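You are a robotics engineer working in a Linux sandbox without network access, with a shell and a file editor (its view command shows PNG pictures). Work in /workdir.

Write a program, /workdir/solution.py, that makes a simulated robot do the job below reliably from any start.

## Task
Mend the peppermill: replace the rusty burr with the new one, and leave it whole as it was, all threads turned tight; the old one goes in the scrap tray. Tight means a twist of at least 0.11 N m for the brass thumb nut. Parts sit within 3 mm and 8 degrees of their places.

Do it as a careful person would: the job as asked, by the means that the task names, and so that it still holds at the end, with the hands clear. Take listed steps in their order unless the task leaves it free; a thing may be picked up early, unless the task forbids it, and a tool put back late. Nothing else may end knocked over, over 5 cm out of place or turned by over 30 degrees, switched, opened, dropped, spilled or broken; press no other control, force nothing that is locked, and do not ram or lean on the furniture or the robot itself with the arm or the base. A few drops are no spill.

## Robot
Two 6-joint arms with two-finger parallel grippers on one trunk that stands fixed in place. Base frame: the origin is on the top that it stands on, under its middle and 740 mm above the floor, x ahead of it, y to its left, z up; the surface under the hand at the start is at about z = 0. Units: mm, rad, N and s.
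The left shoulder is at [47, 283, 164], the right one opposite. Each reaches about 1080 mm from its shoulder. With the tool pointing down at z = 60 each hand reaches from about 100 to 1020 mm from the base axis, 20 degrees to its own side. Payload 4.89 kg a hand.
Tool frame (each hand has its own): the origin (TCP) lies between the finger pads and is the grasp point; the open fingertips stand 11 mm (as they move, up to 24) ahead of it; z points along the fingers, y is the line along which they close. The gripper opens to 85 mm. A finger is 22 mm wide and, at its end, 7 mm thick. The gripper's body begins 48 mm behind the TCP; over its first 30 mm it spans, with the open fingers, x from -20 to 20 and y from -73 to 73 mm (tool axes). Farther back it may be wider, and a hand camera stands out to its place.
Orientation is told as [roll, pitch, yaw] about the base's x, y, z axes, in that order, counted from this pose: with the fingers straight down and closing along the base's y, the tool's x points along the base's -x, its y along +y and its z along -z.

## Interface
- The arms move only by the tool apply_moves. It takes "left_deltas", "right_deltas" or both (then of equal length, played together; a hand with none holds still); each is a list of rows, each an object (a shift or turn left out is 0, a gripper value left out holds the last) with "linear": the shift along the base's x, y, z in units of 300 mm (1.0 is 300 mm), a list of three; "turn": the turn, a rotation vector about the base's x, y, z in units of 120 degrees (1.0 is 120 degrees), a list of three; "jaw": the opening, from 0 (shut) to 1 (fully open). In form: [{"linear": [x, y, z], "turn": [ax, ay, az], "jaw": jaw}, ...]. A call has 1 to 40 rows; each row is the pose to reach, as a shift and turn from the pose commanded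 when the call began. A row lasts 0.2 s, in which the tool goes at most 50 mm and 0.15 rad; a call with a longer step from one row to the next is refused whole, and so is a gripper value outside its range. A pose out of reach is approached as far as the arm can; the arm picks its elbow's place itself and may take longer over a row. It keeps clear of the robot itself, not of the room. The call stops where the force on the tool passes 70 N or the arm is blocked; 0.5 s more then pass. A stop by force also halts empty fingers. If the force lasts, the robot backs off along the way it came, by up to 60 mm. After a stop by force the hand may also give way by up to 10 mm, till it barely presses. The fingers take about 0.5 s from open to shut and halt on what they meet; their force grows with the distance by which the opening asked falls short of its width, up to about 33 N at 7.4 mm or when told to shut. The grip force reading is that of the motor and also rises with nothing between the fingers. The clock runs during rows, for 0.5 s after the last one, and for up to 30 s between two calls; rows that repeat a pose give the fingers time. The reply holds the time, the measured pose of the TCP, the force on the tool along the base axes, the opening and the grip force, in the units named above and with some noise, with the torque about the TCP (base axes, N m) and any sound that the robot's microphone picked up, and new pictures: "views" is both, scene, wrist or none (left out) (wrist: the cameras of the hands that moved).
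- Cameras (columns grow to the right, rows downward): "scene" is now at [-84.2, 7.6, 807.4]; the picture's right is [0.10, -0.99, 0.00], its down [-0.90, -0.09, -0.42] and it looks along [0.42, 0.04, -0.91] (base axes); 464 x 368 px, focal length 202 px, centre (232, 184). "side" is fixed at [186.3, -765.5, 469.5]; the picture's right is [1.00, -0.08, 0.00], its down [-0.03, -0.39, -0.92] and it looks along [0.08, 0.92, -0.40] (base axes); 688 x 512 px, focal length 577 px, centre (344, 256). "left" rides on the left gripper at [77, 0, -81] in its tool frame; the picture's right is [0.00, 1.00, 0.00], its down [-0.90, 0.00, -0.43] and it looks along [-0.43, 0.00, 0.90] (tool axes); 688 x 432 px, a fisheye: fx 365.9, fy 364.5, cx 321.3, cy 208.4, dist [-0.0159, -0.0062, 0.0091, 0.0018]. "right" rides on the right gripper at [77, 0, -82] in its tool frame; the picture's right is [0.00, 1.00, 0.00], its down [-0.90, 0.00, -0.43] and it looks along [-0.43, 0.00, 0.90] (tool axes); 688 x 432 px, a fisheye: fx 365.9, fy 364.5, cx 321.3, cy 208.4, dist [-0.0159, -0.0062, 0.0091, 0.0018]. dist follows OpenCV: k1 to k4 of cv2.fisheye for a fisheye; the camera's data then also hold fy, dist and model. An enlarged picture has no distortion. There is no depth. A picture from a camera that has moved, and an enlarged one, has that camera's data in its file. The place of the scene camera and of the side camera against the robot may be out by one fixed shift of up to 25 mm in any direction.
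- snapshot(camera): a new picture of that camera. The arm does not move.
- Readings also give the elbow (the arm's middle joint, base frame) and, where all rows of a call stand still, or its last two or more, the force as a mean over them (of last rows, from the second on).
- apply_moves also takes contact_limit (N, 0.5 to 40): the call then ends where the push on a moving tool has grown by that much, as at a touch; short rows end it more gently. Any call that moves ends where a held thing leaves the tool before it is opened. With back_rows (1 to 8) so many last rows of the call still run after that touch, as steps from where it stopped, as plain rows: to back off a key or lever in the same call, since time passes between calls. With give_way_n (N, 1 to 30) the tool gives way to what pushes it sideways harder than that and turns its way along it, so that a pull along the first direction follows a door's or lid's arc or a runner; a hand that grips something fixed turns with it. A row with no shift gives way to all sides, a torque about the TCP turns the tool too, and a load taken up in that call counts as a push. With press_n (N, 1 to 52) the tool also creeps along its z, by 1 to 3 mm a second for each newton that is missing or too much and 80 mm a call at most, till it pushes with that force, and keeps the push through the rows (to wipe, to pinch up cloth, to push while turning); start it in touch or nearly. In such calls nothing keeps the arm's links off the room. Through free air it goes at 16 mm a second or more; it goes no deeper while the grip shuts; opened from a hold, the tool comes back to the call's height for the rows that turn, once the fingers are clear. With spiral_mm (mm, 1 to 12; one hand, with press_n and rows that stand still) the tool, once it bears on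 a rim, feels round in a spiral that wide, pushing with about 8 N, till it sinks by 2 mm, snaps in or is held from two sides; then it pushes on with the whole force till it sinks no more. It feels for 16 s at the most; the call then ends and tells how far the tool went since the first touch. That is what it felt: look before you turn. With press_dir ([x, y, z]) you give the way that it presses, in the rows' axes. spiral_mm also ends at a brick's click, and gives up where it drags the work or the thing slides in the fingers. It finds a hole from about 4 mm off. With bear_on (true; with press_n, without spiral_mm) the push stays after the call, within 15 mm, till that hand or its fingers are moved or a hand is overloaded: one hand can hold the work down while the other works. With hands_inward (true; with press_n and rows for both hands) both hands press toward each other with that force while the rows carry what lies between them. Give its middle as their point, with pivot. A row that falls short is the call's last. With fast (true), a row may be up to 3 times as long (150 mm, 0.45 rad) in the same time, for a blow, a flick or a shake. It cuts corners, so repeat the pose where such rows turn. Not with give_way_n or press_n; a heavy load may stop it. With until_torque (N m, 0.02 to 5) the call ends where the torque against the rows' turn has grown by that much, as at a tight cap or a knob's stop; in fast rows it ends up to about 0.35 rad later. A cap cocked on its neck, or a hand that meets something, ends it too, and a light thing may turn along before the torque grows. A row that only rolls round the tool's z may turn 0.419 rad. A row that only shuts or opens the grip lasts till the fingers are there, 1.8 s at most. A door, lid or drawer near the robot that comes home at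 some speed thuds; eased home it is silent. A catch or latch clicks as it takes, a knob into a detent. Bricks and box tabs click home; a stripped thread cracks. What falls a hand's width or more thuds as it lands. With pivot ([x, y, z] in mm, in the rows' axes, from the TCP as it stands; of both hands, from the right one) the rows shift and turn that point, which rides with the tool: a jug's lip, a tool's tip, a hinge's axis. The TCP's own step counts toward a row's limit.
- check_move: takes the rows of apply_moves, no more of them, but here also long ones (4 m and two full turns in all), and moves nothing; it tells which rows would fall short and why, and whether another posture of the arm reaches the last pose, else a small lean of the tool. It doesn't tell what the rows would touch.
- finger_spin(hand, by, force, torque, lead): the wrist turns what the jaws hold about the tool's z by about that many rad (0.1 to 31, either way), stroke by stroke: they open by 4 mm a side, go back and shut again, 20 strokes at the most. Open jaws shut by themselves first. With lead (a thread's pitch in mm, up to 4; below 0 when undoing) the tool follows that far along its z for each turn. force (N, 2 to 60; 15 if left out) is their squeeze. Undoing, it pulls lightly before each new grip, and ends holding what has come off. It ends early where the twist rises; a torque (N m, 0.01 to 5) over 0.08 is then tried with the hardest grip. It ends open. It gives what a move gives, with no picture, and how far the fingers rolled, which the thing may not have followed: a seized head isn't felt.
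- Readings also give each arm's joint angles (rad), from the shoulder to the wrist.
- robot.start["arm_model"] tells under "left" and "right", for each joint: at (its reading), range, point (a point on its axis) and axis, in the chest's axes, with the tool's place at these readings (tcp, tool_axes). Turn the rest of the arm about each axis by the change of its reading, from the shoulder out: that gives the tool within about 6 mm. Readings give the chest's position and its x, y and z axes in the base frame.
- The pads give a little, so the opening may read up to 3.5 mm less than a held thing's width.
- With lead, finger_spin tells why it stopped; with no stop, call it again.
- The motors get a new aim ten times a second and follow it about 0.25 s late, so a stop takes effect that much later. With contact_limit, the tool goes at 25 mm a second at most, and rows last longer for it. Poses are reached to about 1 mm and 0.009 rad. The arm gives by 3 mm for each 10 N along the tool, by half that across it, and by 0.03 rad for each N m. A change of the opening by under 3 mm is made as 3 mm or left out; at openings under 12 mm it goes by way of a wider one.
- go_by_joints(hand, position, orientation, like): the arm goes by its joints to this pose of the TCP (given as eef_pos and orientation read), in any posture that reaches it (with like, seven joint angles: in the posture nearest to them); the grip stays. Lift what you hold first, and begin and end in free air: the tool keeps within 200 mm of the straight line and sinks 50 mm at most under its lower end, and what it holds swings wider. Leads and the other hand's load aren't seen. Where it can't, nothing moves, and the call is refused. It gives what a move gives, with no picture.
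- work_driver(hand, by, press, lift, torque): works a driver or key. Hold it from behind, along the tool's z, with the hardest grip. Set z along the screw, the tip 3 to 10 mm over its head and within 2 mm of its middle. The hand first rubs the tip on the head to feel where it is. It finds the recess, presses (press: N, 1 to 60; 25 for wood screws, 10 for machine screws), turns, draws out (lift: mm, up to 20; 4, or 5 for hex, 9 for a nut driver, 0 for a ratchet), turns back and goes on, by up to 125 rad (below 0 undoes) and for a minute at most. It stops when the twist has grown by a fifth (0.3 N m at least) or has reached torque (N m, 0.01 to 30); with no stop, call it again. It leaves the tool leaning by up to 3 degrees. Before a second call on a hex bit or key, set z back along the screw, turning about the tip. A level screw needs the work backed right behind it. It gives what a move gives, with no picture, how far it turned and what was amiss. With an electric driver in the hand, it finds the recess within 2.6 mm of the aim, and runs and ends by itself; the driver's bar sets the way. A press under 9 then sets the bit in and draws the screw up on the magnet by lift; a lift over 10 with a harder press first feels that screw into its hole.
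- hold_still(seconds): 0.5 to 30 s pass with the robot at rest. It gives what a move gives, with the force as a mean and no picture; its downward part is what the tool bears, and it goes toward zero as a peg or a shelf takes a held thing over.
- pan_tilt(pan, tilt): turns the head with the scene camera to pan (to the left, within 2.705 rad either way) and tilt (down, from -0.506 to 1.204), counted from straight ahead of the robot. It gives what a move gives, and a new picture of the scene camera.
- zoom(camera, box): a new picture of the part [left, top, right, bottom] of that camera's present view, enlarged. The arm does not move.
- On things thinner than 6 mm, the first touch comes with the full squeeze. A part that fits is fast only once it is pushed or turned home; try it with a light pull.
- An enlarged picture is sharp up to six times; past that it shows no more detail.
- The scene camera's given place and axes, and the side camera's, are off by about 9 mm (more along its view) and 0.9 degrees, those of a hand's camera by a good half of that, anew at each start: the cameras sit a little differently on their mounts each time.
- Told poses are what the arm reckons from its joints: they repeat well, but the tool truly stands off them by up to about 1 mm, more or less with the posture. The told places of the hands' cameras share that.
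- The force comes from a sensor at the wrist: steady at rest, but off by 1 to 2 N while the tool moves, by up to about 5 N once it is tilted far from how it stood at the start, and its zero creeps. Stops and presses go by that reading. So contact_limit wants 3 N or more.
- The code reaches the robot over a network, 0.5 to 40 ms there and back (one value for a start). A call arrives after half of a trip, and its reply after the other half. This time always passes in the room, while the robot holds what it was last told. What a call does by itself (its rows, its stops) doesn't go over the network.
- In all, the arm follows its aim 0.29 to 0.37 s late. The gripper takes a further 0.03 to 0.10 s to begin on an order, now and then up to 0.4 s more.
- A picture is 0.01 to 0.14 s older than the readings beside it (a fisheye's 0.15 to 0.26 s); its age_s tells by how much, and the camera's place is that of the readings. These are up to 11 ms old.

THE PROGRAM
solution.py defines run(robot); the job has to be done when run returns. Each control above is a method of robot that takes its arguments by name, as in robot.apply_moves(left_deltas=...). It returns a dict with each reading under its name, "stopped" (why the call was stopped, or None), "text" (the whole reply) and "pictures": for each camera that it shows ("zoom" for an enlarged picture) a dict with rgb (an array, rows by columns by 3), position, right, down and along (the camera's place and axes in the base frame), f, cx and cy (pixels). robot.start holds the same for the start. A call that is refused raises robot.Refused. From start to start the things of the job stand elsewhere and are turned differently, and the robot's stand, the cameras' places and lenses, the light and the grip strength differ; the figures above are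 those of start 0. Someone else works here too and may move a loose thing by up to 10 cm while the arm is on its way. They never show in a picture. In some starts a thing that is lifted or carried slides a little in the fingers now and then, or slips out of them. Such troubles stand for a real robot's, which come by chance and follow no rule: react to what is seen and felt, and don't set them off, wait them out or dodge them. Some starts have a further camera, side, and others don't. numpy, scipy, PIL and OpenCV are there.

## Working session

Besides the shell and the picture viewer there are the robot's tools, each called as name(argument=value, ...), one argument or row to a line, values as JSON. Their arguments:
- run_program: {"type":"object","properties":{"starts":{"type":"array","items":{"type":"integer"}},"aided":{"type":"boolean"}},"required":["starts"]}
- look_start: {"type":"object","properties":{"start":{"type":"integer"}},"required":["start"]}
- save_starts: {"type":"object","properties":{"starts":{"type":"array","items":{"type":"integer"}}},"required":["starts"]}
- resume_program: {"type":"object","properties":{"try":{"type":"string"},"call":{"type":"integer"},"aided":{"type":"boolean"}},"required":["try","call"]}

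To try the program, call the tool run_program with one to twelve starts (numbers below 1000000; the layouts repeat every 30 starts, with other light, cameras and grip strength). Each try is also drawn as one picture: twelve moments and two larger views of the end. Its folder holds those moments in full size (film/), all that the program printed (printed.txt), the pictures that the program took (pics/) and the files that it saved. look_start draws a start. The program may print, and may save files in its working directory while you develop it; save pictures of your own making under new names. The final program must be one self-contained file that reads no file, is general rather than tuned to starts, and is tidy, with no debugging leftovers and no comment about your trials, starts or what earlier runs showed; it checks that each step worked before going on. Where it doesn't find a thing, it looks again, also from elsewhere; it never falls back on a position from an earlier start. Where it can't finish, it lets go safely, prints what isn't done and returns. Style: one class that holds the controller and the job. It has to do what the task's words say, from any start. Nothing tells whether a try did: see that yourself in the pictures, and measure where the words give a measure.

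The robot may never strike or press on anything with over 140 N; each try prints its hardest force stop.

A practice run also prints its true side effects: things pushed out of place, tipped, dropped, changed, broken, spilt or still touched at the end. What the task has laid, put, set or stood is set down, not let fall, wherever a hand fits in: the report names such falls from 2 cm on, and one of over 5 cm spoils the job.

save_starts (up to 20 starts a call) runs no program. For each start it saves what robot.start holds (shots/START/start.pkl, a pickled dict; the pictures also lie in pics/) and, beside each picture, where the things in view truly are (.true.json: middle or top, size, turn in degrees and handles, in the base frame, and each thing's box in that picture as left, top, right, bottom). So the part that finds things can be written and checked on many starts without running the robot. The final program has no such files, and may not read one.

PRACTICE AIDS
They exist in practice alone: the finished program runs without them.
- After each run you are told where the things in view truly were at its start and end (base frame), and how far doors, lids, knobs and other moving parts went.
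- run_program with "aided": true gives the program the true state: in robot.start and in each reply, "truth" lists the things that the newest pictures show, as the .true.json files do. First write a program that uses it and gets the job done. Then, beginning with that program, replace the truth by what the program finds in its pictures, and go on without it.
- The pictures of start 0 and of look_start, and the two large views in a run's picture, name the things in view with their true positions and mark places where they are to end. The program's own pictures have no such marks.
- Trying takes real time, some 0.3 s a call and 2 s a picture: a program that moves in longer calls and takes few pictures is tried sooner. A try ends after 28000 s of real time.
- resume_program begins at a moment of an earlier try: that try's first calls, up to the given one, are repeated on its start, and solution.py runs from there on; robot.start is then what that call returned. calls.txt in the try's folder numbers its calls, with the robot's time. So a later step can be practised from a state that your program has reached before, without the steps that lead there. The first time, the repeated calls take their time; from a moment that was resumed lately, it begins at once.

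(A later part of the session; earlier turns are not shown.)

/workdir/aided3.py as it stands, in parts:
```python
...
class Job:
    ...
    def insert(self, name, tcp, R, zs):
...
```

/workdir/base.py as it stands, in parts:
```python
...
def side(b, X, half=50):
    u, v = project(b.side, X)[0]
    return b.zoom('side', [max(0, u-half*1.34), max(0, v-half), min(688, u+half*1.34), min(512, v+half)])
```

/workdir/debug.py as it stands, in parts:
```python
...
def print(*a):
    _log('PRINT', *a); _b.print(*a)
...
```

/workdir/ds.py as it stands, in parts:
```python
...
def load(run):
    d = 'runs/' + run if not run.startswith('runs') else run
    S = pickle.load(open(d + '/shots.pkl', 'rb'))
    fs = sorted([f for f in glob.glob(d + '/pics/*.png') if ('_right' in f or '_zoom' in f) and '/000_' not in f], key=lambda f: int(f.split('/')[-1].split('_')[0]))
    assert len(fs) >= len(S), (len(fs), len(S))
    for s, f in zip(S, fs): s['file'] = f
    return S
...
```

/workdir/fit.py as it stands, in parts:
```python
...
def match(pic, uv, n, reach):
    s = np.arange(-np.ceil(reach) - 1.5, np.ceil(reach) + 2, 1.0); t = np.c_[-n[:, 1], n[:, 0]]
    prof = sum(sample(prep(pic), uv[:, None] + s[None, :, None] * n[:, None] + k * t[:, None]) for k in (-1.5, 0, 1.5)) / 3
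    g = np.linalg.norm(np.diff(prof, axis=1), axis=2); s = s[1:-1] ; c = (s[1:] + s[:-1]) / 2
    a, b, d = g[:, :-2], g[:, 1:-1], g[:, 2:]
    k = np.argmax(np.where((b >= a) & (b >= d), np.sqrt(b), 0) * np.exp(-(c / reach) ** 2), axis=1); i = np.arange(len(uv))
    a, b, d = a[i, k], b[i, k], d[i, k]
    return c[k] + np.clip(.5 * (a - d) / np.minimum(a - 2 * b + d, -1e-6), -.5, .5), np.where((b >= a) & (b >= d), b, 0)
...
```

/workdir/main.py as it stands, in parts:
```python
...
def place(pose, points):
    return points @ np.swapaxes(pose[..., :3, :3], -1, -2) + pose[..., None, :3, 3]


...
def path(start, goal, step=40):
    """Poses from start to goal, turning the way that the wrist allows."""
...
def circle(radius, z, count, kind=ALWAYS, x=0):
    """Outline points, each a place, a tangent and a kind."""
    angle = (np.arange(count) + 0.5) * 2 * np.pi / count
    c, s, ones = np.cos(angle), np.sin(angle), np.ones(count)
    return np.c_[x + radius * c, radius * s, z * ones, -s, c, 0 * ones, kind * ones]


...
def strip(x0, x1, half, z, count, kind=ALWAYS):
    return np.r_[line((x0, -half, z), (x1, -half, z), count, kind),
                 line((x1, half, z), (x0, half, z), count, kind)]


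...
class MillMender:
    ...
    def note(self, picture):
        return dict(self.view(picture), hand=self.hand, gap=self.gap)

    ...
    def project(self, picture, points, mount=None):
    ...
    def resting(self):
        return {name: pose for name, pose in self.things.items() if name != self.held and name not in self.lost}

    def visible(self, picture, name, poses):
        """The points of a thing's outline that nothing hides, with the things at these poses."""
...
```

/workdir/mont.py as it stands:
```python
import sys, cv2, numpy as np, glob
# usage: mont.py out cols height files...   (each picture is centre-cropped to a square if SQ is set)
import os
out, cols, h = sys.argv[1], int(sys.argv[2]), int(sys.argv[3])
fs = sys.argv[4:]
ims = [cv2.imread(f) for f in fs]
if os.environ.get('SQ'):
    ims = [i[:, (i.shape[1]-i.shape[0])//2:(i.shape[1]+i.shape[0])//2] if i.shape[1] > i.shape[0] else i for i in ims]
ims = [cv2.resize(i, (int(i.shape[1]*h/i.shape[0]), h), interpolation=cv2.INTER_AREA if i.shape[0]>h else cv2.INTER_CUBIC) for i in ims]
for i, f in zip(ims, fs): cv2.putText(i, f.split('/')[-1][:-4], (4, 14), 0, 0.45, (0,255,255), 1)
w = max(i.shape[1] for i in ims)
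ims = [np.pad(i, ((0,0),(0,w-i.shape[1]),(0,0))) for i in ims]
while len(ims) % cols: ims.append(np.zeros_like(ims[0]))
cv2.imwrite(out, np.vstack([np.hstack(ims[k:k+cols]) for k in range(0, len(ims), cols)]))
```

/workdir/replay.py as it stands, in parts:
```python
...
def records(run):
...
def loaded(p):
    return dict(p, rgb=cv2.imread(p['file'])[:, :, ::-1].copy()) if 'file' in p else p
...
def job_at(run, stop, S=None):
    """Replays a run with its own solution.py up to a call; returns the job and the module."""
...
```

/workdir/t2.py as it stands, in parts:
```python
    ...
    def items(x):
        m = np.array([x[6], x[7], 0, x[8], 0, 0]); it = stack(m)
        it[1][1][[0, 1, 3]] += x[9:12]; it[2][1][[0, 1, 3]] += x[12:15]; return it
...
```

```bash
cd /workdir && cat > lg.sh <<'EOF'
#!/bin/sh
# lg.sh run first_call last_call [width]: condensed log
python3 - "$@" <<'PY'
import sys, re
run, a, b = sys.argv[1], int(sys.argv[2]), int(sys.argv[3]); w = int(sys.argv[4]) if len(sys.argv) > 4 else 190
n = 0; last = ''
for l in open('/workdir/runs/%s/log.txt' % run):
    l = l.strip()
    m = re.match(r'(?:\.|>\w+ #)(\d+)', l)
    if m: n = int(m.group(1))
    if not a <= n <= b: continue
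    if re.match(r'>(see_on|see_mill|see_rest|close_on|let_go|plan_gr|locate|measure_grip|park|nut_comes)|<see_on_shaft True|<see_resting \(|<grip_nut \[|choose|<see_mill pic|sweep', l): continue
    if ' check ' in l:
        if ' check ' in last: continue
    last = l
    l = re.sub(r'cpu [0-9.]+ ', '', l); l = re.sub(r'TRUTH#\d+ [a-z ]*', 'T', l); l = l.replace("{'contact_limit': ", '{c').replace(', ', ' ').replace('-0.0 ', '0 ').replace('0.0 ', '0 ') if False else re.sub(r'TRUTH#\d+ [a-z ]*', 'T', l).replace("{'contact_limit': ", '{c').replace(', ', ' ')
    l = re.sub(r'(?<![\d.])-?0\.0(?!\d)', '0', l); l = re.sub(r'(\d)\.0(?!\d)', r'\1', l)
    if l.startswith('<locate ('): l = '<locate ' + l.split(') ', 1)[1]
    print(l[:w])
PY
EOF
chmod +x lg.sh; ./lg.sh 020_start0 193 999 200
```

```text
.193 t272  [214.1 -260.2 35.7] [0 0.199 0.684] F [-0.7 -0.4 -1.2] Mz -0.01 gap 31.9
>fit #194 new burr
refine pic#198 mill body [(275.7 10.4 -0.1 | 104.1 0 0) 0.747]
refine pic#200 new burr [(264.8 52.7 190.1 | 167.3 0 0.5) 0.888]
<measure_grip True grip (2.7 0 -30.3 | 64 -4.8 -9.8) T[265 53] yaw -13 tilt 0 z [190 217] | est (264.8 52.7 190.1 | 167.3 0 0.5) err [-0.2 -0.3]
refine pic#203 new burr [(274.9 9.7 147.5 | 166.7 0.2 0.3) 0.891]
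<measure_grip True grip (2.2 0.1 -30.2 | 63.3 -4.7 -9.7) T[275 10] yaw -13 tilt 0 z [147 174] | est (274.9 9.7 147.5 | 166.7 0.2 0.3) err [-0.1 -0.3]
.206 t287 {c3.5} [274.7 13.7 156.2] [0.004 0.185 1.812] F [-1.2 -0.4 -2] Mz 0.02 gap 31.9
.207 t297 {'press_n': 6 'spiral_mm': 3 'press_dir': [0 0 -1]} [275.5 13 95.4] [0.007 0.181 1.81] F [-1.9 0.2 -0.6] Mz 0.02 gap 31.9 !! stopped in row 5 (right hand): it sank and bears again or is held
refine pic#209 new burr [(275.8 10.1 65.9 | 166.6 -0.4 -0.3) 0.932]
<measure_grip True grip (2.5 0.2 -29.6 | 63.3 -4.8 -9.8) T[276 10] yaw -12 tilt 0 z [65 92] | est (275.8 10.1 65.9 | 166.6 -0.4 -0.3) err [-0.2 0.1]
refine pic#211 new burr [(275.8 10.3 65.7 | 166.3 -0.4 -0.4) 0.940]
<measure_grip True grip (2.7 0.1 -29.7 | 63 -4.8 -9.8) T[276 10] yaw -12 tilt 0 z [65 92] | est (275.8 10.3 65.7 | 166.3 -0.4 -0.4) err [-0.2 0.3]
.213 t301  [275.3 13.3 97.1] [0.005 0.182 1.812] F [-0.9 -0.3 -1.2] Mz 0.01 gap 49.2
refine pic#216 mill body [(275.5 10.5 -0.1 | 104.1 0 0) 0.758]
refine pic#216 new burr [(275.7 10.4 64.8 | 104.2 -0.3 0.5) 0.895]
is_part new burr True q 0.89 col 1.00 rg -0.17 bg 0.17 g -0.16
<locate T[276 10] yaw -12 tilt 0 z [65 92] | est (275.7 10.4 64.8 | 104.2 -0.3 0.5) err [-0.3 0.4]
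>bring #216 hopper fit is_fitted
>pick #216 hopper
<plan_grasp (0 0 41.8 | 0 0 0) cpu 0
.218 t305  [275.1 13.5 199.6] [0.005 0.183 1.812] F [-1.7 -0.6 -1.5] Mz 0.02 gap 85.1
refine pic#221 hopper [(159.2 140.1 -0.2 | 104 0 0) 0.971]
is_part hopper True q 0.97 col 1.00 rg 0.05 bg -0.96 g -0.51
<locate T[159 140] yaw -76 tilt 0 z [0 48] | est (159.2 140.1 -0.2 | 104 0 0) err [0.2 0.1]
.223 t313 {c5} [159.4 141 42.1] [-0.002 0.004 1.817] F [-0.5 0.2 0.2] Mz -0.01 gap 85.1
refine pic#230 hopper [(159 140.3 -0.1 | 104.1 0 0) 0.907]
is_part hopper True q 0.91 col 1.00 rg -0.02 bg -0.93 g -0.81
<locate T[159 140] yaw -76 tilt 0 z [0 48] | est (159 140.3 -0.1 | 104.1 0 0) err [0 0.3]
.231 t321  [159.2 140.7 41.9] [-0.002 0.004 1.817] F [-0.9 -0.4 0.6] Mz -0.02 gap 58
>fit #232 hopper
refine pic#236 mill body [(275.5 10.4 0 | 104.2 0 0) 0.771]
refine pic#238 hopper [(264 54.2 177.9 | 103.9 -0.1 0) 0.923]
<measure_grip True grip (-0.4 -0.1 -41.9 | -0.2 -0.3 0.1) T[264 54] yaw -76 tilt 0 z [178 226] | est (264 54.2 177.9 | 103.9 -0.1 0) err [0 0.2]
refine pic#241 hopper [(274.9 11.2 146.7 | 103.9 0 -0.1) 0.916]
<measure_grip True grip (-0.3 0.3 -41.9 | -0.2 -0.3 0.1) T[275 11] yaw -76 tilt 0 z [147 195] | est (274.9 11.2 146.7 | 103.9 0 -0.1) err [-0.1 0.2]
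.248 t342 {c3.5} [275.9 11.4 117.3] [-0.002 0.004 1.817] F [-1.1 -0.7 -0.4] Mz 0 gap 58
.249 t343 {c3.5} [275.9 11.4 117.4] [-0.002 0.004 1.817] F [-0.5 0 -2.2] Mz -0.02 gap 58
.250 t350 {'press_n': 6 'spiral_mm': 3 'press_dir': [0 0 -1]} [275.7 10 106.6] [0 0.002 1.813] F [-0.1 0.7 -2] Mz -0.01 gap 58 !! stopped in row 5 (right hand): it sank and bears again or is held from
refine pic#252 hopper [(275.8 9.4 65 | 104.1 0.1 0.1) 0.859]
<measure_grip True grip (-0.5 0.1 -41.9 | 0.2 0 0.1) T[276 10] yaw -76 tilt 0 z [65 113] | est (275.8 9.4 65 | 104.1 0.1 0.1) err [-0.2 -0.6]
refine pic#254 hopper [(275.7 9.5 64.6 | 104.1 0 0.1) 0.837]
<measure_grip True grip (-0.5 0.1 -42 | 0.2 0 0.1) T[276 10] yaw -76 tilt 0 z [65 113] | est (275.7 9.5 64.6 | 104.1 0 0.1) err [-0.3 -0.5]
.255 t353  [275.7 10 106.5] [0 0 1.813] F [-0.1 -0.4 -0.1] Mz 0 gap 85.1
refine pic#258 mill body [(275.3 10.4 0 | 104.2 0 0) 0.728]
refine pic#258 hopper [(275.4 10.3 64.6 | 103.6 -0.8 0) 0.916]
is_part hopper True q 0.92 col 1.00 rg 0.12 bg -1.08 g -0.42
<locate T[276 10] yaw -76 tilt 0 z [65 113] | est (275.4 10.3 64.6 | 103.6 -0.8 0) err [-0.6 0.3]
>bring #258 crank fit is_fitted
>pick #258 crank
<plan_grasp (0 0 27 | 0 0 0) cpu 0
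.260 t357  [275.3 10.1 200] [0 0 1.813] F [-0.4 0 -0.3] Mz -0.04 gap 37.6
refine pic#263 crank [(243.4 189.2 -0.1 | 103.8 0 0) 0.950]
is_part crank True q 0.95 col 1.00 rg -0.15 bg 0.18 g -1.22
<locate T[251 160] yaw -76 tilt 0 z [0 30] | est (243.4 189.2 -0.1 | 103.8 0 0) err [-0.4 0.1]
.265 t365 {c5} [243.1 189.5 26.6] [0 0 1.813] F [-0.4 0.1 0.2] Mz -0.01 gap 37.6
refine pic#267 crank [(243.5 189.3 0 | 103.8 0 0) 0.942]
is_part crank True q 0.94 col 1.00 rg -0.16 bg 0.18 g -1.44
<locate T[251 160] yaw -76 tilt 0 z [0 30] | est (243.5 189.3 0 | 103.8 0 0) err [-0.3 0.2]
.268 t367  [243.1 189.4 26.8] [0 0 1.813] F [-0.8 -0.5 0.6] Mz -0.01 gap 19.9
>fit #269 crank
refine pic#273 mill body [(275.6 10.5 -0.1 | 104.2 0 0) 0.709]
refine pic#275 crank [(220.6 43 192.9 | 104.9 -0.3 0) 0.909]
<measure_grip True grip (-0.4 0 -26.6 | 0.5 -0.3 0) T[229 13] yaw -75 tilt 0 z [193 223] | est (220.6 43 192.9 | 104.9 -0.3 0) err [-0.7 1]
refine pic#278 crank [(275.6 10.8 146.4 | 104.4 0.1 0.1) 0.900]
<measure_grip True grip (-0.4 -0.2 -26.5 | 0.4 0 0) T[283 -19] yaw -76 tilt 0 z [146 177] | est (275.6 10.8 146.4 | 104.4 0.1 0.1) err [0 0.7]
.285 t386 {c3.5} [275.4 11.6 141.9] [0.002 0.003 1.814] F [-0.3 -0.5 0.6] Mz 0.01 gap 19.9
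refine pic#287 crank [(275.6 10.8 114.9 | 104.2 0 0.2) 0.926]
<measure_grip True grip (-0.7 -0.1 -27 | 0.2 -0.2 0) T[283 -19] yaw -76 tilt 0 z [115 145] | est (275.6 10.8 114.9 | 104.2 0 0.2) err [0 0.7]
.288 t388  [275.4 11.6 141.9] [0.002 0.003 1.814] F [-0.2 -0.3 -0.1] Mz 0 gap 37.2
refine pic#291 mill body [(275.4 10.4 0 | 104.2 0 0) 0.688]
refine pic#291 crank [(275.5 10.6 116.1 | 104.2 -4.1 0.2) 0.952]
is_part crank True q 0.95 col 1.00 rg -0.15 bg 0.19 g -0.89
<locate T[283 -20] yaw -76 tilt 5 z [110 146] | est (275.5 10.6 116.1 | 104.2 -4.1 0.2) err [-0.1 1.6]
>bring #291 thumb nut fit is_fitted
>pick #291 thumb nut
<plan_grasp (0 0 27 | -20.8 0 0) cpu 0
.293 t392  [275.4 11.2 199.3] [-0.002 0.002 1.814] F [-0.9 -0.2 0.2] Mz -0.03 gap 41.2
refine pic#296 thumb nut [(139.7 -90 0.1 | 104 0 0) 0.937]
is_part thumb nut True q 0.94 col 1.00 rg 0.11 bg -1.07 g -0.44
<locate T[140 -90] yaw -59 tilt 0 z [0 19] | est (139.7 -90 0.1 | 104 0 0) err [-0.3 0]
.298 t399 {c5} [139.9 -90.9 27.3] [-0.005 -0.002 1.45] F [-0.6 -0.1 0.5] Mz 0 gap 41.2
refine pic#305 thumb nut [(139.7 -90 0.2 | 104 0 0) 0.962]
is_part thumb nut True q 0.96 col 1.00 rg 0.11 bg -1.08 g -0.38
<locate T[140 -90] yaw -59 tilt 0 z [0 19] | est (139.7 -90 0.2 | 104 0 0) err [-0.3 0]
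.306 t407  [139.6 -90.8 27.1] [-0.005 -0.002 1.45] F [-0.5 0.1 0.2] Mz -0.02 gap 24.9
>fit #307 thumb nut
refine pic#311 mill body [(275.5 10.2 0 | 104.1 0 0) 0.822]
refine pic#313 thumb nut [(264.3 53.4 193 | 125.1 0.3 -0.2) 0.934]
<measure_grip True grip (0.5 0.1 -26.6 | 21 0.4 0.4) T[264 54] yaw -38 tilt 0 z [193 212] | est (264.3 53.4 193 | 125.1 0.3 -0.2) err [0.3 -0.6]
refine pic#316 thumb nut [(275.4 9.6 146.7 | 124.9 0.2 -0.2) 0.916]
<measure_grip True grip (0.3 0 -27 | 20.9 0.5 0.5) T[275 10] yaw -38 tilt 0 z [146 166] | est (275.4 9.6 146.7 | 124.9 0.2 -0.2) err [0.4 -0.4]
.323 t425 {c3.5} [275.6 9.4 160] [-0.009 -0.01 1.815] F [-0.1 0.3 0.5] Mz -0.03 gap 24.9
refine pic#325 thumb nut [(275.7 9.9 133.8 | 124.9 0.6 0) 0.932]
<measure_grip True grip (0.2 0 -26.2 | 20.9 0.9 0.7) T[276 10] yaw -37 tilt 0 z [133 152] | est (275.7 9.9 133.8 | 124.9 0.6 0) err [-0.3 -0.1]
.326 t427  [275.7 9.5 160] [-0.009 -0.016 1.815] F [-0.5 0.2 -0.1] Mz -0.01 gap 41.6
refine pic#329 mill body [(275.6 10.5 0 | 104.1 0 0) 0.796]
refine pic#329 thumb nut [(275.7 10.5 133.1 | 104.1 0.5 0.1) 0.924]
is_part thumb nut True q 0.92 col 1.00 rg 0.12 bg -1.09 g -0.49
<locate T[276 10] yaw -37 tilt 0 z [133 152] | est (275.7 10.5 133.1 | 104.1 0.5 0.1) err [-0.3 0.5]
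>tighten #329
>bring #329 thumb nut fit is_fitted
>measure_nut #329
.330 t430  [275.6 9.3 199.9] [-0.009 -0.016 1.815] F [-0.6 -0.3 0.1] Mz -0.02 gap 42
refine pic#333 mill body [(275.4 10.3 0 | 104 0 0) 0.700]
refine pic#333 thumb nut [(275.4 10.3 133.1 | 104 0.5 0) 0.918]
is_part thumb nut True q 0.92 col 1.00 rg 0.13 bg -1.08 g -0.39
<measure_nut 133.131 T[276 10] yaw -37 tilt 0 z [133 152] | est (275.4 10.3 133.1 | 104 0.5 0) err [-0.6 0.3]
>run_down #333 133.131
>grip_nut #333 133.131 2.850
.334 t434  [275.3 10.5 200] [0.002 -0.004 1.815] F [0.1 0.1 -0.2] Mz -0.01 gap 36.9
.337 t440 {c4} [275.6 9.9 159.8] [0.003 -0.005 -2.594] F [-0.4 0 0.2] Mz -0.02 gap 36.9
.339 t443  [275.5 10.3 159.8] [0.002 -0.005 -2.594] F [-1 1.4 -0.2] Mz 0 gap 24.9
.340 t445 {'until_torque': 0.08} [275.7 10.4 159.4] [0 -0.009 0.838] F [2.9 1.2 0.3] Mz 0.01 gap 24.9
.341 t447 {'until_torque': 0.08} [275.8 10.4 158.9] [0.002 -0.005 -2.009] F [-0.7 0.4 0.1] Mz 0.01 gap 24.9
>grip_nut #341 132.224 2.850
.342 t448  [275.8 10.4 158.9] [0.002 -0.005 -2.01] F [-0.3 0.1 0.6] Mz -0.02 gap 36.9
.347 t456  [274.9 10.1 158.5] [0.002 -0.007 -2.597] F [-1.3 1.7 -0.3] Mz -0.01 gap 24.9
.348 t459 {'until_torque': 0.08} [275.7 10.2 158] [0.003 -0.009 0.836] F [2.9 4 0.3] Mz 0 gap 24.9
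.349 t461 {'until_torque': 0.08} [275.2 9.7 157.5] [0.004 -0.007 -2.012] F [-1.5 0.9 -0.1] Mz 0 gap 24.9
>grip_nut #349 131.317 2.850
.350 t462  [275.2 9.7 157.5] [0.003 -0.007 -2.014] F [-0.8 0.6 0.1] Mz 0 gap 36.9
.359 t474  [274.9 10.1 158.1] [0.002 -0.005 -2.592] F [0.1 -0.3 0.5] Mz -0.01 gap 24.9
.360 t477 {'until_torque': 0.08} [275.6 10.6 157.5] [0.002 -0.009 0.836] F [2.8 2.9 2.3] Mz 0.01 gap 24.9
.361 t479 {'until_torque': 0.08} [275.3 10.1 157] [0.002 -0.009 -2.009] F [-1.3 -0.3 2.7] Mz -0.01 gap 24.9
>grip_nut #361 130.410 2.850
.362 t480  [275.4 9.9 156.2] [0.002 -0.009 -2.011] F [-1.2 0.7 0.3] Mz 0 gap 35.9
.366 t487  [275.1 9.9 156.6] [0.002 -0.004 -2.594] F [-0.2 0.2 0.1] Mz -0.01 gap 24.9
.367 t489 {'until_torque': 0.08} [275.8 10.4 156.1] [0.002 -0.009 0.838] F [1.8 3.9 -0.2] Mz -0.01 gap 24.9
.368 t492 {'until_torque': 0.08} [275.3 9.8 155.7] [0.002 -0.009 -2.009] F [-1.5 0 0.3] Mz -0.01 gap 24.9
>grip_nut #368 129.502 2.850
.369 t493  [275.1 9.8 155.6] [0.002 -0.009 -2.009] F [-0.8 0.3 0.2] Mz -0.03 gap 35.9
.376 t504  [274.9 10.1 156] [0.002 -0.005 -2.594] F [-0.3 0 0.7] Mz 0 gap 24.9
.377 t506 {'until_torque': 0.08} [275.6 10.3 155.5] [0.002 -0.009 0.843] F [-0.6 3.5 0.9] Mz 0 gap 24.9
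.378 t508 {'until_torque': 0.08} [275.2 9.9 155.1] [0.002 -0.009 -2.006] F [-0.4 0.3 -0.1] Mz 0 gap 24.9
>grip_nut #378 128.595 2.850
.379 t510  [275.2 9.8 155] [0.002 -0.009 -2.007] F [0 0.4 -0.3] Mz -0.02 gap 37.2
.383 t516  [275.1 10.1 154.9] [0.003 -0.007 -2.595] F [-0.7 0 0.2] Mz -0.01 gap 24.9
.384 t525 {'until_torque': 0.08} [275.6 10.7 154.3] [0.002 -0.009 0.841] F [-0.4 -0.4 0.4] Mz 0 gap 24.3
.385 t532 {'until_torque': 0.08} [275.4 10.6 153.9] [0 -0.007 -2.009] F [-0.9 0.1 0.4] Mz 0 gap 24.3
>grip_nut #385 127.688 2.850
.386 t534  [275.4 10.6 153.8] [0 -0.007 -2.009] F [-0.8 0.1 0.2] Mz -0.01 gap 36.5
.390 t540  [275.1 10 154] [-0.002 -0.005 -2.594] F [0.1 0.5 0.5] Mz -0.02 gap 23.9
.391 t549 {'until_torque': 0.08} [275.3 10.3 153.6] [0 -0.005 0.838] F [-0.5 0.6 0.4] Mz 0.01 gap 23.9
.392 t552 {'until_torque': 0.08} [275.4 10.2 153.5] [-0.001 -0.005 0.034] F [-0.1 0.4 0] Mz -0.15 gap 23.9 !! stopped in row 12 (right hand): the torque grew by the amount asked; the commanded pose is
>torque_up #392 127
>grip_nut #392 127 0.500
.393 t553  [275.6 10.2 153.1] [-0.002 -0.006 0.045] F [-0.4 0.4 0.3] Mz -0.02 gap 36.5
.397 t558  [275.4 10.3 153.2] [0.002 -0.005 1.344] F [-1.5 1.2 0.3] Mz -0.01 gap 24.9
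<torque_up 0.250 cpu 0
>bring #404 thumb nut fit is_fitted
>measure_nut #404
.405 t566  [275.6 10.5 153.1] [0 -0.005 0.997] F [-0.1 0.9 0.5] Mz -0.02 gap 41.6
refine pic#408 mill body [(276 7.1 0 | 104.2 0 0) 0.421]
refine pic#408 mill body [(275.4 9.2 0 | 104.2 0 0) 0.491]
refine pic#408 thumb nut [(275.5 9.2 128.7 | 104.2 1 0) 0.880]
is_part thumb nut True q 0.88 col 1.00 rg 0.12 bg -1.09 g -0.41
<measure_nut 128.703 T[275 10] yaw -47 tilt 0 z [127 146] | est (275.5 9.2 128.7 | 104.2 1 0) err [0.5 -0.8]
>run_down #408 128.703
>grip_nut #408 128.703 2.850
.409 t572  [275.4 10.4 200] [0.005 -0.009 1.824] F [-0.2 0.3 0.3] Mz -0.01 gap 36.5
.412 t578 {c4} [275.5 9.2 155.1] [0.002 -0.007 -2.588] F [-0.4 0.1 0.5] Mz -0.01 gap 36.5
.414 t581  [275 9.8 155.3] [0.002 -0.007 -2.588] F [-2 3.7 0.7] Mz -0.07 gap 24.3
.415 t582 {'until_torque': 0.08} [275.1 9.8 155.3] [-0.002 -0.005 -2.618] F [0.6 1 0.6] Mz -0.23 gap 23.9 !! stopped in row 3 (right hand): the torque grew by the amount asked; the commanded pose is n
>torque_up #415 127
>grip_nut #415 127 0.500
.416 t583  [275.1 9.8 155.2] [-0.002 -0.005 -2.608] F [-0.7 0.3 0.3] Mz -0.02 gap 36.5
.420 t588  [275 9.1 153.3] [-0.002 -0.005 1.351] F [-1.4 0.6 1.3] Mz -0.01 gap 24.9
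<torque_up 0.220 cpu 0
>bring #427 thumb nut fit is_fitted
>measure_nut #427
.428 t596  [274.8 9.4 153.2] [-0.002 -0.007 0.995] F [-0.2 0.2 1] Mz -0.02 gap 41.6
refine pic#431 mill body [(275.1 10.1 0 | 104.2 0 0) 0.784]
refine pic#431 thumb nut [(275.1 10.1 127.1 | 104.2 0.4 0) 0.933]
is_part thumb nut True q 0.93 col 1.00 rg 0.12 bg -1.10 g -0.40
<measure_nut 127.096 T[275 10] yaw -47 tilt 0 z [127 146] | est (275.1 10.1 127.1 | 104.2 0.4 0) err [0.1 0.1]
PRINT The mill is mended.
>withdraw #431
.432 t602  [275 9.3 200.3] [-0.006 -0.009 1.826] F [-0.5 0.6 1] Mz -0.02 gap 58.3
END calls 433 clock 603 cpu 15.318454333
```

```bash
cd /workdir && cat > draw.py <<'EOF'
import sys, cv2, numpy as np, replay
def overlay(job, S, pic, rgb, poses=None, scale=1):
    im = np.ascontiguousarray(rgb[:, :, ::-1]); im = cv2.resize(im, None, fx=scale, fy=scale, interpolation=cv2.INTER_CUBIC)
    if poses is None:
        poses = {n: p for n, p in job.resting().items() if n in S.OUTLINE}
        if job.held: poses[job.held] = pic['hand'] @ job.grip
    for n, p in poses.items():
        for u, v in job.project(pic, S.place(p, job.visible(pic, n, poses)[:, :3])):
            cv2.circle(im, (int((u + .5) * scale * 16 - 8), int((v + .5) * scale * 16 - 8)), 20, (0, 255, 0), -1, cv2.LINE_AA, 4)
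    return im
if __name__ == '__main__':
    run = sys.argv[1]; ims = []
    for c in map(int, sys.argv[2:]):
        job, S = replay.job_at(run, c)
        p = replay.loaded(list(job.robot._r.recs[c][2]['pictures'].values())[0]); pic = job.note(p)
        print(c, p['file'], p['rgb'].shape, p.get('age_s'))
        im = overlay(job, S, pic, p['rgb']); ims.append(cv2.resize(im, (int(im.shape[1] * 600 / im.shape[0]), 600)))
    cv2.imwrite('v/a.png', np.hstack(ims))
EOF
python3 draw.py 020_start0 408 431; python3 - <<'EOF'
import sys; sys.path.insert(0,'/workdir')
import replay, os
os.chdir('/workdir')
R = replay.records('020_start0')
for i in (405,406,407,408,409,429,430,431): print(i, R[i][0], {k: R[i][2].get(k) for k in ('clock','right_eef_pos','right_orientation','right_joint angles')})
EOF
```

```text
replay ended (409, 'apply_moves')
408 runs/020_start0/pics/455_zoom.png (688, 688, 3) 0.22
The mill is mended.
replay ended (432, 'apply_moves')
431 runs/020_start0/pics/479_zoom.png (688, 688, 3) 0.216
405 apply_moves {'clock': 566.2, 'right_eef_pos': [275.6, 10.5, 153.1], 'right_orientation': [0.0, -0.005, 0.997], 'right_joint angles': [0.824, 0.047, 0.0, 2.04, 2.094, 1.569, -0.173]}
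406 apply_moves {'clock': 568.9, 'right_eef_pos': [275.5, 10.4, 199.9], 'right_orientation': [0.005, -0.009, 1.824], 'right_joint angles': [0.82, -0.003, 0.0, 1.958, 1.955, 1.56, -1.005]}
407 hold_still {'clock': 570.0, 'right_eef_pos': [275.5, 10.4, 200.1], 'right_orientation': [0.005, -0.009, 1.824], 'right_joint angles': [0.82, -0.003, 0.0, 1.958, 1.955, 1.56, -1.004]}
408 zoom {'clock': None, 'right_eef_pos': None, 'right_orientation': None, 'right_joint angles': None}
409 apply_moves {'clock': 571.8, 'right_eef_pos': [275.4, 10.4, 200.0], 'right_orientation': [0.005, -0.009, 1.824], 'right_joint angles': [0.82, -0.003, 0.0, 1.958, 1.955, 1.56, -1.004]}
429 apply_moves {'clock': 599.1, 'right_eef_pos': [275.0, 9.3, 200.1], 'right_orientation': [-0.006, -0.009, 1.826], 'right_joint angles': [0.822, -0.01, 0.0, 1.967, 1.965, 1.566, -1.005]}
430 hold_still {'clock': 600.2, 'right_eef_pos': [275.0, 9.3, 200.3], 'right_orientation': [-0.006, -0.009, 1.826], 'right_joint angles': [0.822, -0.01, 0.0, 1.967, 1.965, 1.566, -1.004]}
431 zoom {'clock': None, 'right_eef_pos': None, 'right_orientation': None, 'right_joint angles': None}
```

View /workdir/v/a.png

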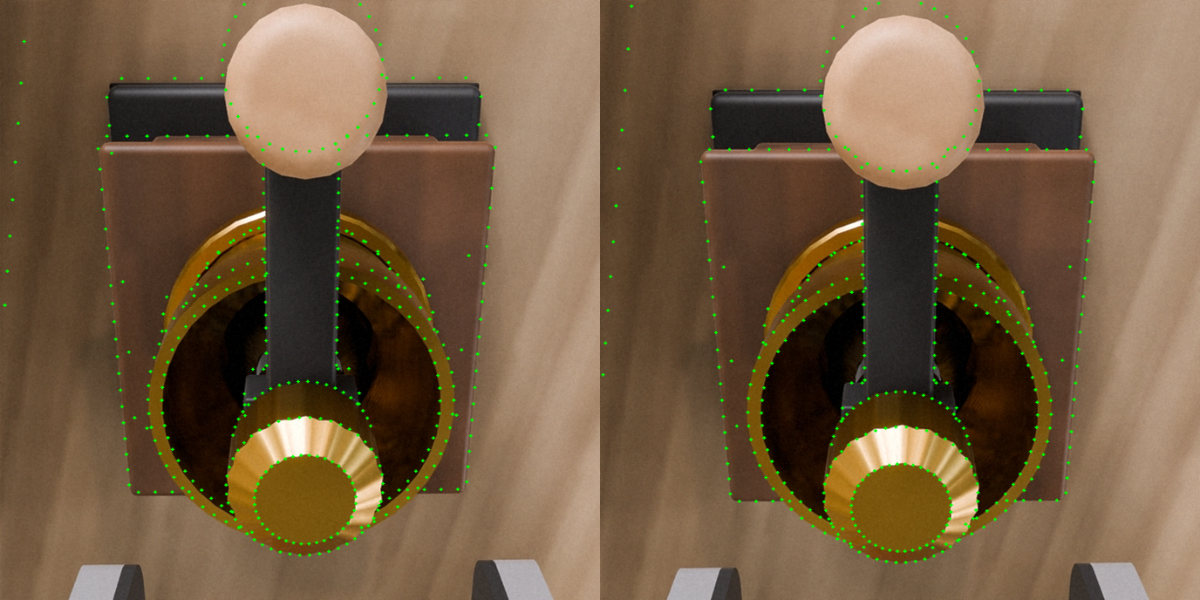

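```bash
cd /workdir && ./lg.sh 020_start1 140 162 330; grep -h "find_mill True\|<calibrate\|adjust" runs/020_start[12]/log.txt | cut -c1-200; python3 - <<'EOF'
import pickle, numpy as np
s = pickle.load(open('/workdir/shots/0/start.pkl','rb'))
for j in s['arm_model']['right']['joints'] if 'joints' in s['arm_model']['right'] else [s['arm_model']['right']]: print(j)
EOF
```

```text
.141 t210  [250.1 30.3 101.8] [0.011 0.005 2.493] F [-0.7 0.4 -0.5] Mz -0.01 gap 48.3
refine pic#144 mill body [(424.7 99.5 -0.2 | 143 0 0) 0.842]
refine pic#144 rusty burr [(424.7 99.5 65.7 | 143 -0.9 0) 0.763]
is_part rusty burr True q 0.76 col 0.75 rg 0.27 bg -0.11 g -0.69
<locate T[424 99] yaw -37 tilt 0 z [65 92] | est (424.7 99.5 65.7 | 143 -0.9 0) err [0.7 0.5]
.146 t219 {c5} [424.8 99.7 96.1] [0 -0.002 2.492] F [-0.2 -0.2 0.4] Mz 0.02 gap 48.3
.147 t221  [424.8 99.7 96.2] [0 -0.002 2.492] F [-0.6 0.1 0] Mz 0.01 gap 32
>scrap #148 rusty burr
.150 t227 {c10} [490.3 228.2 267.5] [0.002 -0.002 1.218] F [-0.9 -0.3 -1.1] Mz -0.01 gap 32
.151 t227 {c10} [490.3 228.3 267.2] [0.002 -0.002 1.218] F [-0.7 -0.1 -1] Mz 0 gap 32
<scrap RAISED InterruptedError('the arm fell short')
PRINT the arm fell short; trying again
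>scrap #151 rusty burr
.153 t229 {c10} [490.3 228.3 267.2] [0.002 -0.002 1.218] F [-0.6 -0.4 -0.9] Mz -0.01 gap 32
.154 t230 {c10} [490.3 228.3 267.2] [0.002 -0.002 1.218] F [-0.7 -0.3 -1.1] Mz 0 gap 32
<scrap RAISED InterruptedError('the arm fell short')
PRINT the arm fell short; trying again
>scrap #154 rusty burr
.156 t232 {c10} [490.3 228.3 267.2] [0.002 -0.002 1.218] F [-0.7 -0.4 -1.2] Mz 0 gap 32
.157 t232 {c10} [490.3 228.3 267.2] [0.002 -0.002 1.218] F [-0.7 -0.6 -1] Mz -0.01 gap 32
<scrap RAISED InterruptedError('the arm fell short')
PRINT the arm fell short; trying again
>scrap #157 rusty burr
.159 t234 {c10} [490.3 228.3 267.2] [0.002 -0.002 1.218] F [-0.8 -0.3 -1] Mz -0.01 gap 32
.160 t235 {c10} [490.3 228.3 267.2] [0.002 -0.002 1.218] F [-0.8 -0.4 -0.9] Mz 0 gap 32
<scrap RAISED InterruptedError('the arm fell short')
PRINT the arm fell short; trying again
>scrap #160 rusty burr
.162 t237 {c10} [490.3 228.3 267.2] [0.002 -0.002 1.218] F [-0.7 -0.4 -1] Mz -0.01 gap 32
    <find_mill True cpu 2.5 TRUTH#14 mill body [424.0, 99.0] yaw -37.0 tilt 0 z [0.0, 137.0] | est (430.4 96.2 0.0 | 142.0 0.0 0.0) err [6.4, -2.8]
    adjust [6.494, -1.782, 2.91, 0.002, -0.0, -0.001, -5.533, 3.599, 0.019, 0.066, 0.141, -0.0, 0.039, 0.15, -0.001] 0.586
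    adjust [6.351, -1.832, 2.929, 0.003, 0.0, -0.001, -5.554, 3.616, 0.018, 0.126, 0.157, -0.0, 0.019, 0.201, 0.0] 0.567
  <calibrate True cpu 2.4 mount (6.4 -1.8 2.9 | 0.2 0.0 -0.1) TRUTH#30 mill body [424.0, 99.0] yaw -37.0 tilt 0 z [0.0, 137.0] | est (424.8 99.9 0.0 | 143.0 0.0 0.0) err [0.8, 0.9]
    <find_mill True cpu 2.5 TRUTH#14 mill body [302.0, -63.0] yaw -67.0 tilt 0 z [0.0, 137.0] | est (295.7 -63.5 0.0 | 114.3 0.0 0.0) err [-6.3, -0.5]
    adjust [-1.37, 1.024, 0.626, -0.005, -0.004, -0.013, 5.892, 0.886, -0.011, -0.023, 0.103, -0.003, 0.039, 0.095, -0.0] 0.724
    adjust [-1.484, 1.047, 0.57, -0.005, -0.004, -0.013, 5.914, 0.858, -0.01, 0.069, 0.048, -0.0, 0.016, 0.015, -0.001] 0.675
  <calibrate True cpu 2.3 mount (-1.5 1.0 0.6 | -0.3 -0.2 -0.7) TRUTH#30 mill body [302.0, -63.0] yaw -67.0 tilt 0 z [0.0, 137.0] | est (301.6 -62.6 0.0 | 113.7 0.0 0.0) err [-0.4, 0.4]
{'at': [0.09826, -0.06597, 0.0, 1.53572, 1.46922, 1.57045, 0.09826], 'range': [[-2.96706, 2.96706], [-1.65806, 1.95477], [0.0, 0.0], [0.03491, 2.86234], [-1.15192, 4.76475], [-2.96706, 2.96706], [-3.05433, 3.05433]], 'point': [[60.0, -420.0, 0.0], [46.5, -282.7, 0.0], [46.5, -282.7, 0.0], [31.5, -415.8, 424.1], [419.6, -377.5, 463.6], [407.1, -251.1, 463.6], [506.6, -241.3, 363.6]], 'axis': [[0.0, 0.0, 1.0], [-0.0981, 0.9952, 0.0], [0.0, 0.0, 0.0], [-0.0981, 0.9952, 0.0], [0.0981, -0.9952, 0.0], [-0.9952, -0.0981, 0.0007], [-0.0007, 0.0003, -1.0]], 'slides': [False, False, False, False, False, False, False], 'tcp': [506.5, -241.2, 221.5], 'tool_axes': [[-1.0, 0.0, 0.0007], [0.0, 1.0, 0.0003], [-0.0007, 0.0003, -1.0]]}
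```

```bash
cd /workdir && python3 - <<'EOF'
import replay, pickle
R = replay.records('020_start1'); print(R[149][2]['text'][:500]); print(R[149][2]['right_joint angles'], R[1][2].get('left_eef_pos'))
s = pickle.load(open('/workdir/shots/0/start.pkl','rb')); print(s['arm_model']['left']['point'])
import glob
print([ (k, pickle.load(open('shots/%d/start.pkl'%k,'rb'))['left_eef_pos']) for k in range(0,30,3)])
print(len(glob.glob('shots/*/pics/*side.png')))
EOF
python3 mont.py v/a.png 4 250 $(ls shots/*/pics/*side.png | head -12)
```

```text
head pan, tilt: [-0.023, 1.016]
[0.812, 0.7, 0.0, 0.82, 1.522, 1.569, -0.415] None
[[60.0, 420.0, 0.0], [46.6, 282.7, 0.0], [46.6, 282.7, 0.0], [100.6, 409.0, 423.0], [489.7, 370.9, 451.9], [477.3, 244.5, 451.9], [576.7, 234.5, 351.7]]
[(0, [576.5, 234.2, 373.7]), (3, [554.6, 84.4, 350.4]), (6, [467.6, 82.0, 402.8]), (9, [444.3, 402.3, 347.4]), (12, [501.1, 252.6, 399.6]), (15, [503.2, 247.6, 393.6]), (18, [469.2, 70.5, 397.8]), (21, [576.4, 459.3, 312.4]), (24, [463.6, 102.0, 391.9]), (27, [610.3, 452.1, 371.0])]
30
```

View /workdir/v/a.png

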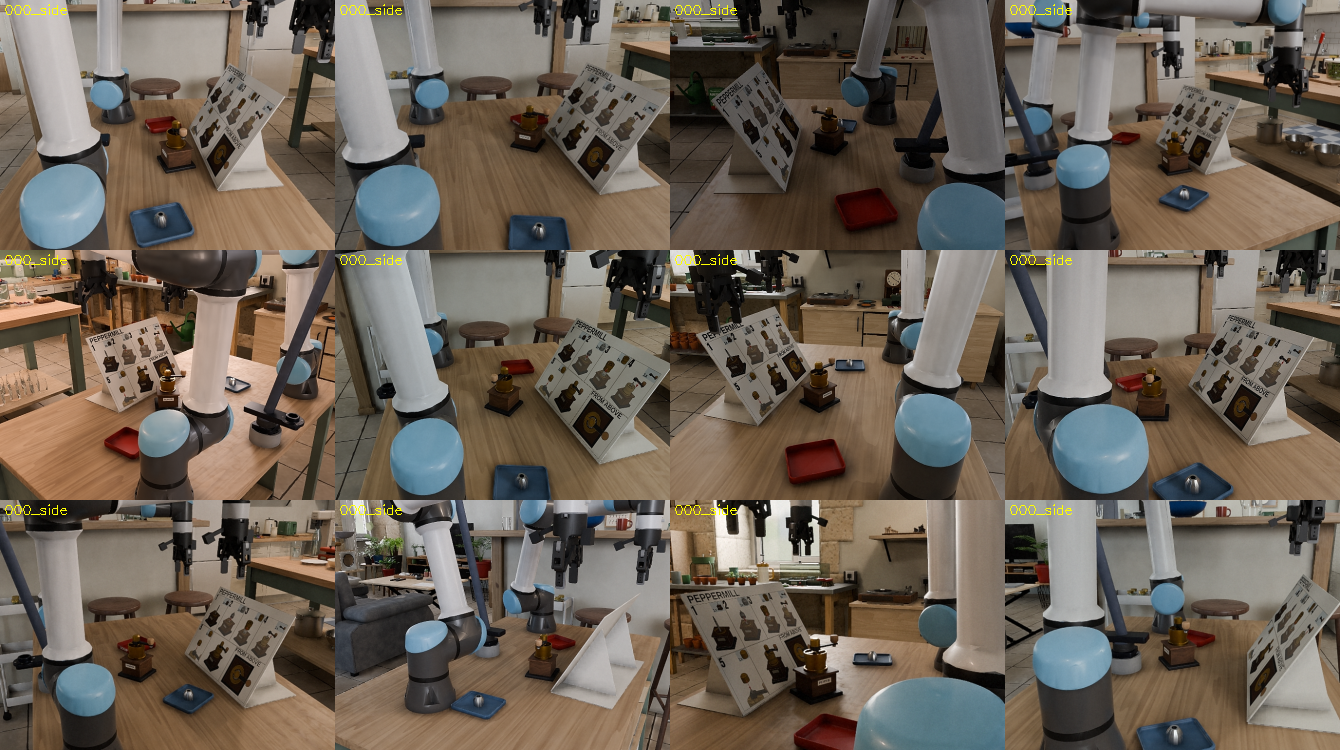

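```bash
cd /workdir && cut -c1-200 runs/016_start4/printed.txt | tail -24; cat > solution.py <<'EOF'
import numpy as np
from scipy.spatial.transform import Rotation as R
def run(robot):
    s = robot.start
    robot.pan_tilt(pan=0.3, tilt=-0.45)
    shift = np.array([620, 293, 890]) - s['left_eef_pos']
    turn = (R.from_euler('y', -1.5) * R.from_euler('xyz', s['left_orientation']).inv()).as_rotvec()
    r = robot.apply_moves(left_deltas=[{'linear': list(shift * k / 300), 'turn': list(turn * k / 2.0944)} for k in np.linspace(0, 1, 25)[1:]], views='both')
    print(r['stopped'], r['left_eef_pos'], r['left_orientation'], r['left_elbow'], r['left_joint angles'])
    for p in ([510, 290, 280], [360, 230, 400], [230, 230, 400], [230, 380, 280], [500, 380, 280], [170, 370, 220], [390, 330, 290]):
        d = np.array(p) - s['right_eef_pos']
        print(p, robot.check_move(right_deltas=[{'linear': list(d / 300), 'turn': [0, 0, 0.5]}])['text'][:200])
EOF
```

```text
chest position: [-0.0, 0.0
0 [0.1, 0.07, 0.05, 0.03, 0.04] -2.11 23.9 [(-114.0, [362.0, -202.0, 69.0]), (-75.0, [362.0, -202.0, 136.0])] []
1 [0.18, 0.14, 0.12, 0.11, 0.08] -2.159 23.9 [] []
2 [0.21, 0.17, 0.15, 0.12, 0.1] -2.21 24.4 [(-114.0, [362.0, -202.0, 69.0]), (-79.0, [362.0, -202.0, 136.0])] []
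3 [0.31, 0.25, 0.19, 0.14, 0.13] -2.257 24.4 [] []
4 [0.31, 0.31, 0.2, 0.16, 0.13] -2.309 24.4 [(-115.0, [362.0, -202.0, 69.0]), (-82.0, [362.0, -202.0, 136.0])] []
5 [0.31, 0.31, 0.22, 0.2, 0.17] -2.361 24.4 [] []
6 [0.47, 0.35, 0.21, 0.13, 0.13] -2.407 24.8 [(-115.0, [362.0, -202.0, 69.0]), (-86.0, [362.0, -202.0, 136.0])] []
7 [0.2, 0.18, 0.1, 0.13, 0.1] -2.459 24.8 [] []
8 [0.33, 0.15, 0.22, 0.14, 0.16] -2.515 24.8 [(-115.0, [362.0, -202.0, 69.0]), (-87.0, [362.0, -202.0, 136.0])] []
9 [0.17, 0.21, 0.2, 0.09, 0.06] -2.564 24.8 [] []
10 [0.22, 0.14, 0.11, 0.19, 0.09] -2.612 24.8 [(-115.0, [362.0, -202.0, 69.0]), (-87.0, [362.0, -202.0, 136.0])] []
11 [0.13, 0.16, 0.15, 0.03, 0.03] -2.665 24.8 [] []
12 [0.16, 0.09, 0.06, 0.13, 0.03] -2.719 24.8 [(-115.0, [362.0, -202.0, 69.0]), (-87.0, [362.0, -202.0, 136.0])] []
13 [0.12, 0.1, -0.01, -0.01, 0.07] -2.77 24.4 [] []
14 [-0.09, -0.02, 0.03, 0.01, -0.13] -2.805 24.4 [(-115.0, [362.0, -202.0, 69.0]), (-87.0, [362.0, -202.0, 136.0])] []
15 [0.07, 0.08, 0.05, 0.02, 0.01] -2.819 24.4 [] []
16 [0.0, 0.0, 0.0, 0.01, 0.0] -2.825 24.4 [(-116.0, [363.0, -203.0, 69.0]), (-88.0, [363.0, -204.0, 137.0])] []
17 [0.04, 0.02, 0.03, 0.03, 0.02] -2.843 23.9 [] []
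18 [0.06, 0.05, 0.03, 0.04, 0.04] -2.855 23.9 [(-117.0, [364.0, -206.0, 71.0]), (-89.0, [364.0, -208.0, 139.0])] []
19 [0.05, 0.05, 0.05, 0.06, 0.06] -2.866 23.9 [] []
20 [0.03, 0.04, 0.05, 0.02, 0.02] -2.88 23.9 [(-118.0, [365.0, -209.0, 72.0]), (-89.0, [364.0, -212.0, 140.0])] []
21 [0.05, 0.03, 0.03, 0.03, 0.03] -2.887 23.9 [] []
[-0.01, 0.0, 0.0, 0.0, -0.01, 0.0, -0.01, 0.0, 0.0, -0.01, 0.01, 0.0]
```

run_program(
  starts=[21],
  aided=true,
)

```text
start 21: the program ran to its end; ended at 8 s after 9 calls; force stops 0; side effects: none; picture: runs/021_start21/film.png
truly, at the start (base frame, mm): peppermill body middle [236.0, 93.0, 69.0], turned -37.0 degrees; new burr middle [251.0, -244.0, 19.0], turned -91.0 degrees; brass hopper middle [236.0, 93.0, 89.0], turned -37.0 degrees; mill crank middle [260.0, 74.0, 130.0], turned -37.0 degrees; brass thumb nut middle [236.0, 93.0, 137.0], turned -37.0 degrees; rusty burr middle [236.0, 93.0, 79.0], turned -37.0 degrees; mill scrap top [266.0, 332.0, 4.0], turned -96.0 degrees; peppermill leaflet middle [551.0, 131.0, 133.0], turned -99.0 degrees
truly, at the end (base frame, mm): peppermill body middle [236.0, 93.0, 69.0], turned -37.0 degrees; new burr middle [251.0, -244.0, 19.0], turned -91.0 degrees; brass hopper middle [236.0, 93.0, 89.0], turned -37.0 degrees; mill crank middle [260.0, 74.0, 130.0], turned -37.0 degrees; brass thumb nut middle [236.0, 93.0, 137.0], turned -37.0 degrees; rusty burr middle [236.0, 93.0, 79.0], turned -37.0 degrees; mill scrap top [266.0, 332.0, 4.0], turned -96.0 degrees; peppermill leaflet middle [551.0, 131.0, 133.0], turned -99.0 degrees
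None [619.2, 293.7, 889.7] [-0.021, -1.501, 0.024] [42.9, 413.1, 588.9] [-0.021, -0.042, 0.0, 1.021, 2.482, 1.552, 0.0]
[510, 290, 280] every row is in reach
[360, 230, 400] every row is in reach
[230, 230, 400] every row is in reach
[230, 380, 280] every row is in reach
[500, 380, 280] right hand would fall short: row 1 (row 1: joint 3 at its end (1 is at the shoulder); short by 91.0 mm and 0.227 rad; no clear posture reaches the last pose from here; it does with the tool turned by 
[170, 370, 220] right hand would fall short: row 1 (row 1: the arm would meet the other arm; short by 17.0 mm and 0.035 rad; no clear posture reaches the last pose from here; it does with the tool turned by [0.262, 0
[390, 330, 290] every row is in reach
```

```bash
cd /workdir && ls runs/021_start21/pics runs/021_start21/film; python3 mont.py v/a.png 3 400 $(ls runs/021_start21/pics/00[1-9]*scene.png) $(ls runs/021_start21/film/* | tail -1)
```

```text
runs/021_start21/film:
00_0s.png
01_0s.png
02_2s.png
03_2s.png
04_2s.png
05_2s.png
06_8s.png
07_8s.png
08_8s.png
09_8s.png
10_8s.png
11_8s.png

runs/021_start21/pics:
000_left.json
000_left.png
000_right.json
000_right.png
000_scene.json
000_scene.png
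000_side.json
000_side.png
001_scene.json
001_scene.png
002_left.json
002_left.png
002_scene.json
002_scene.png
```

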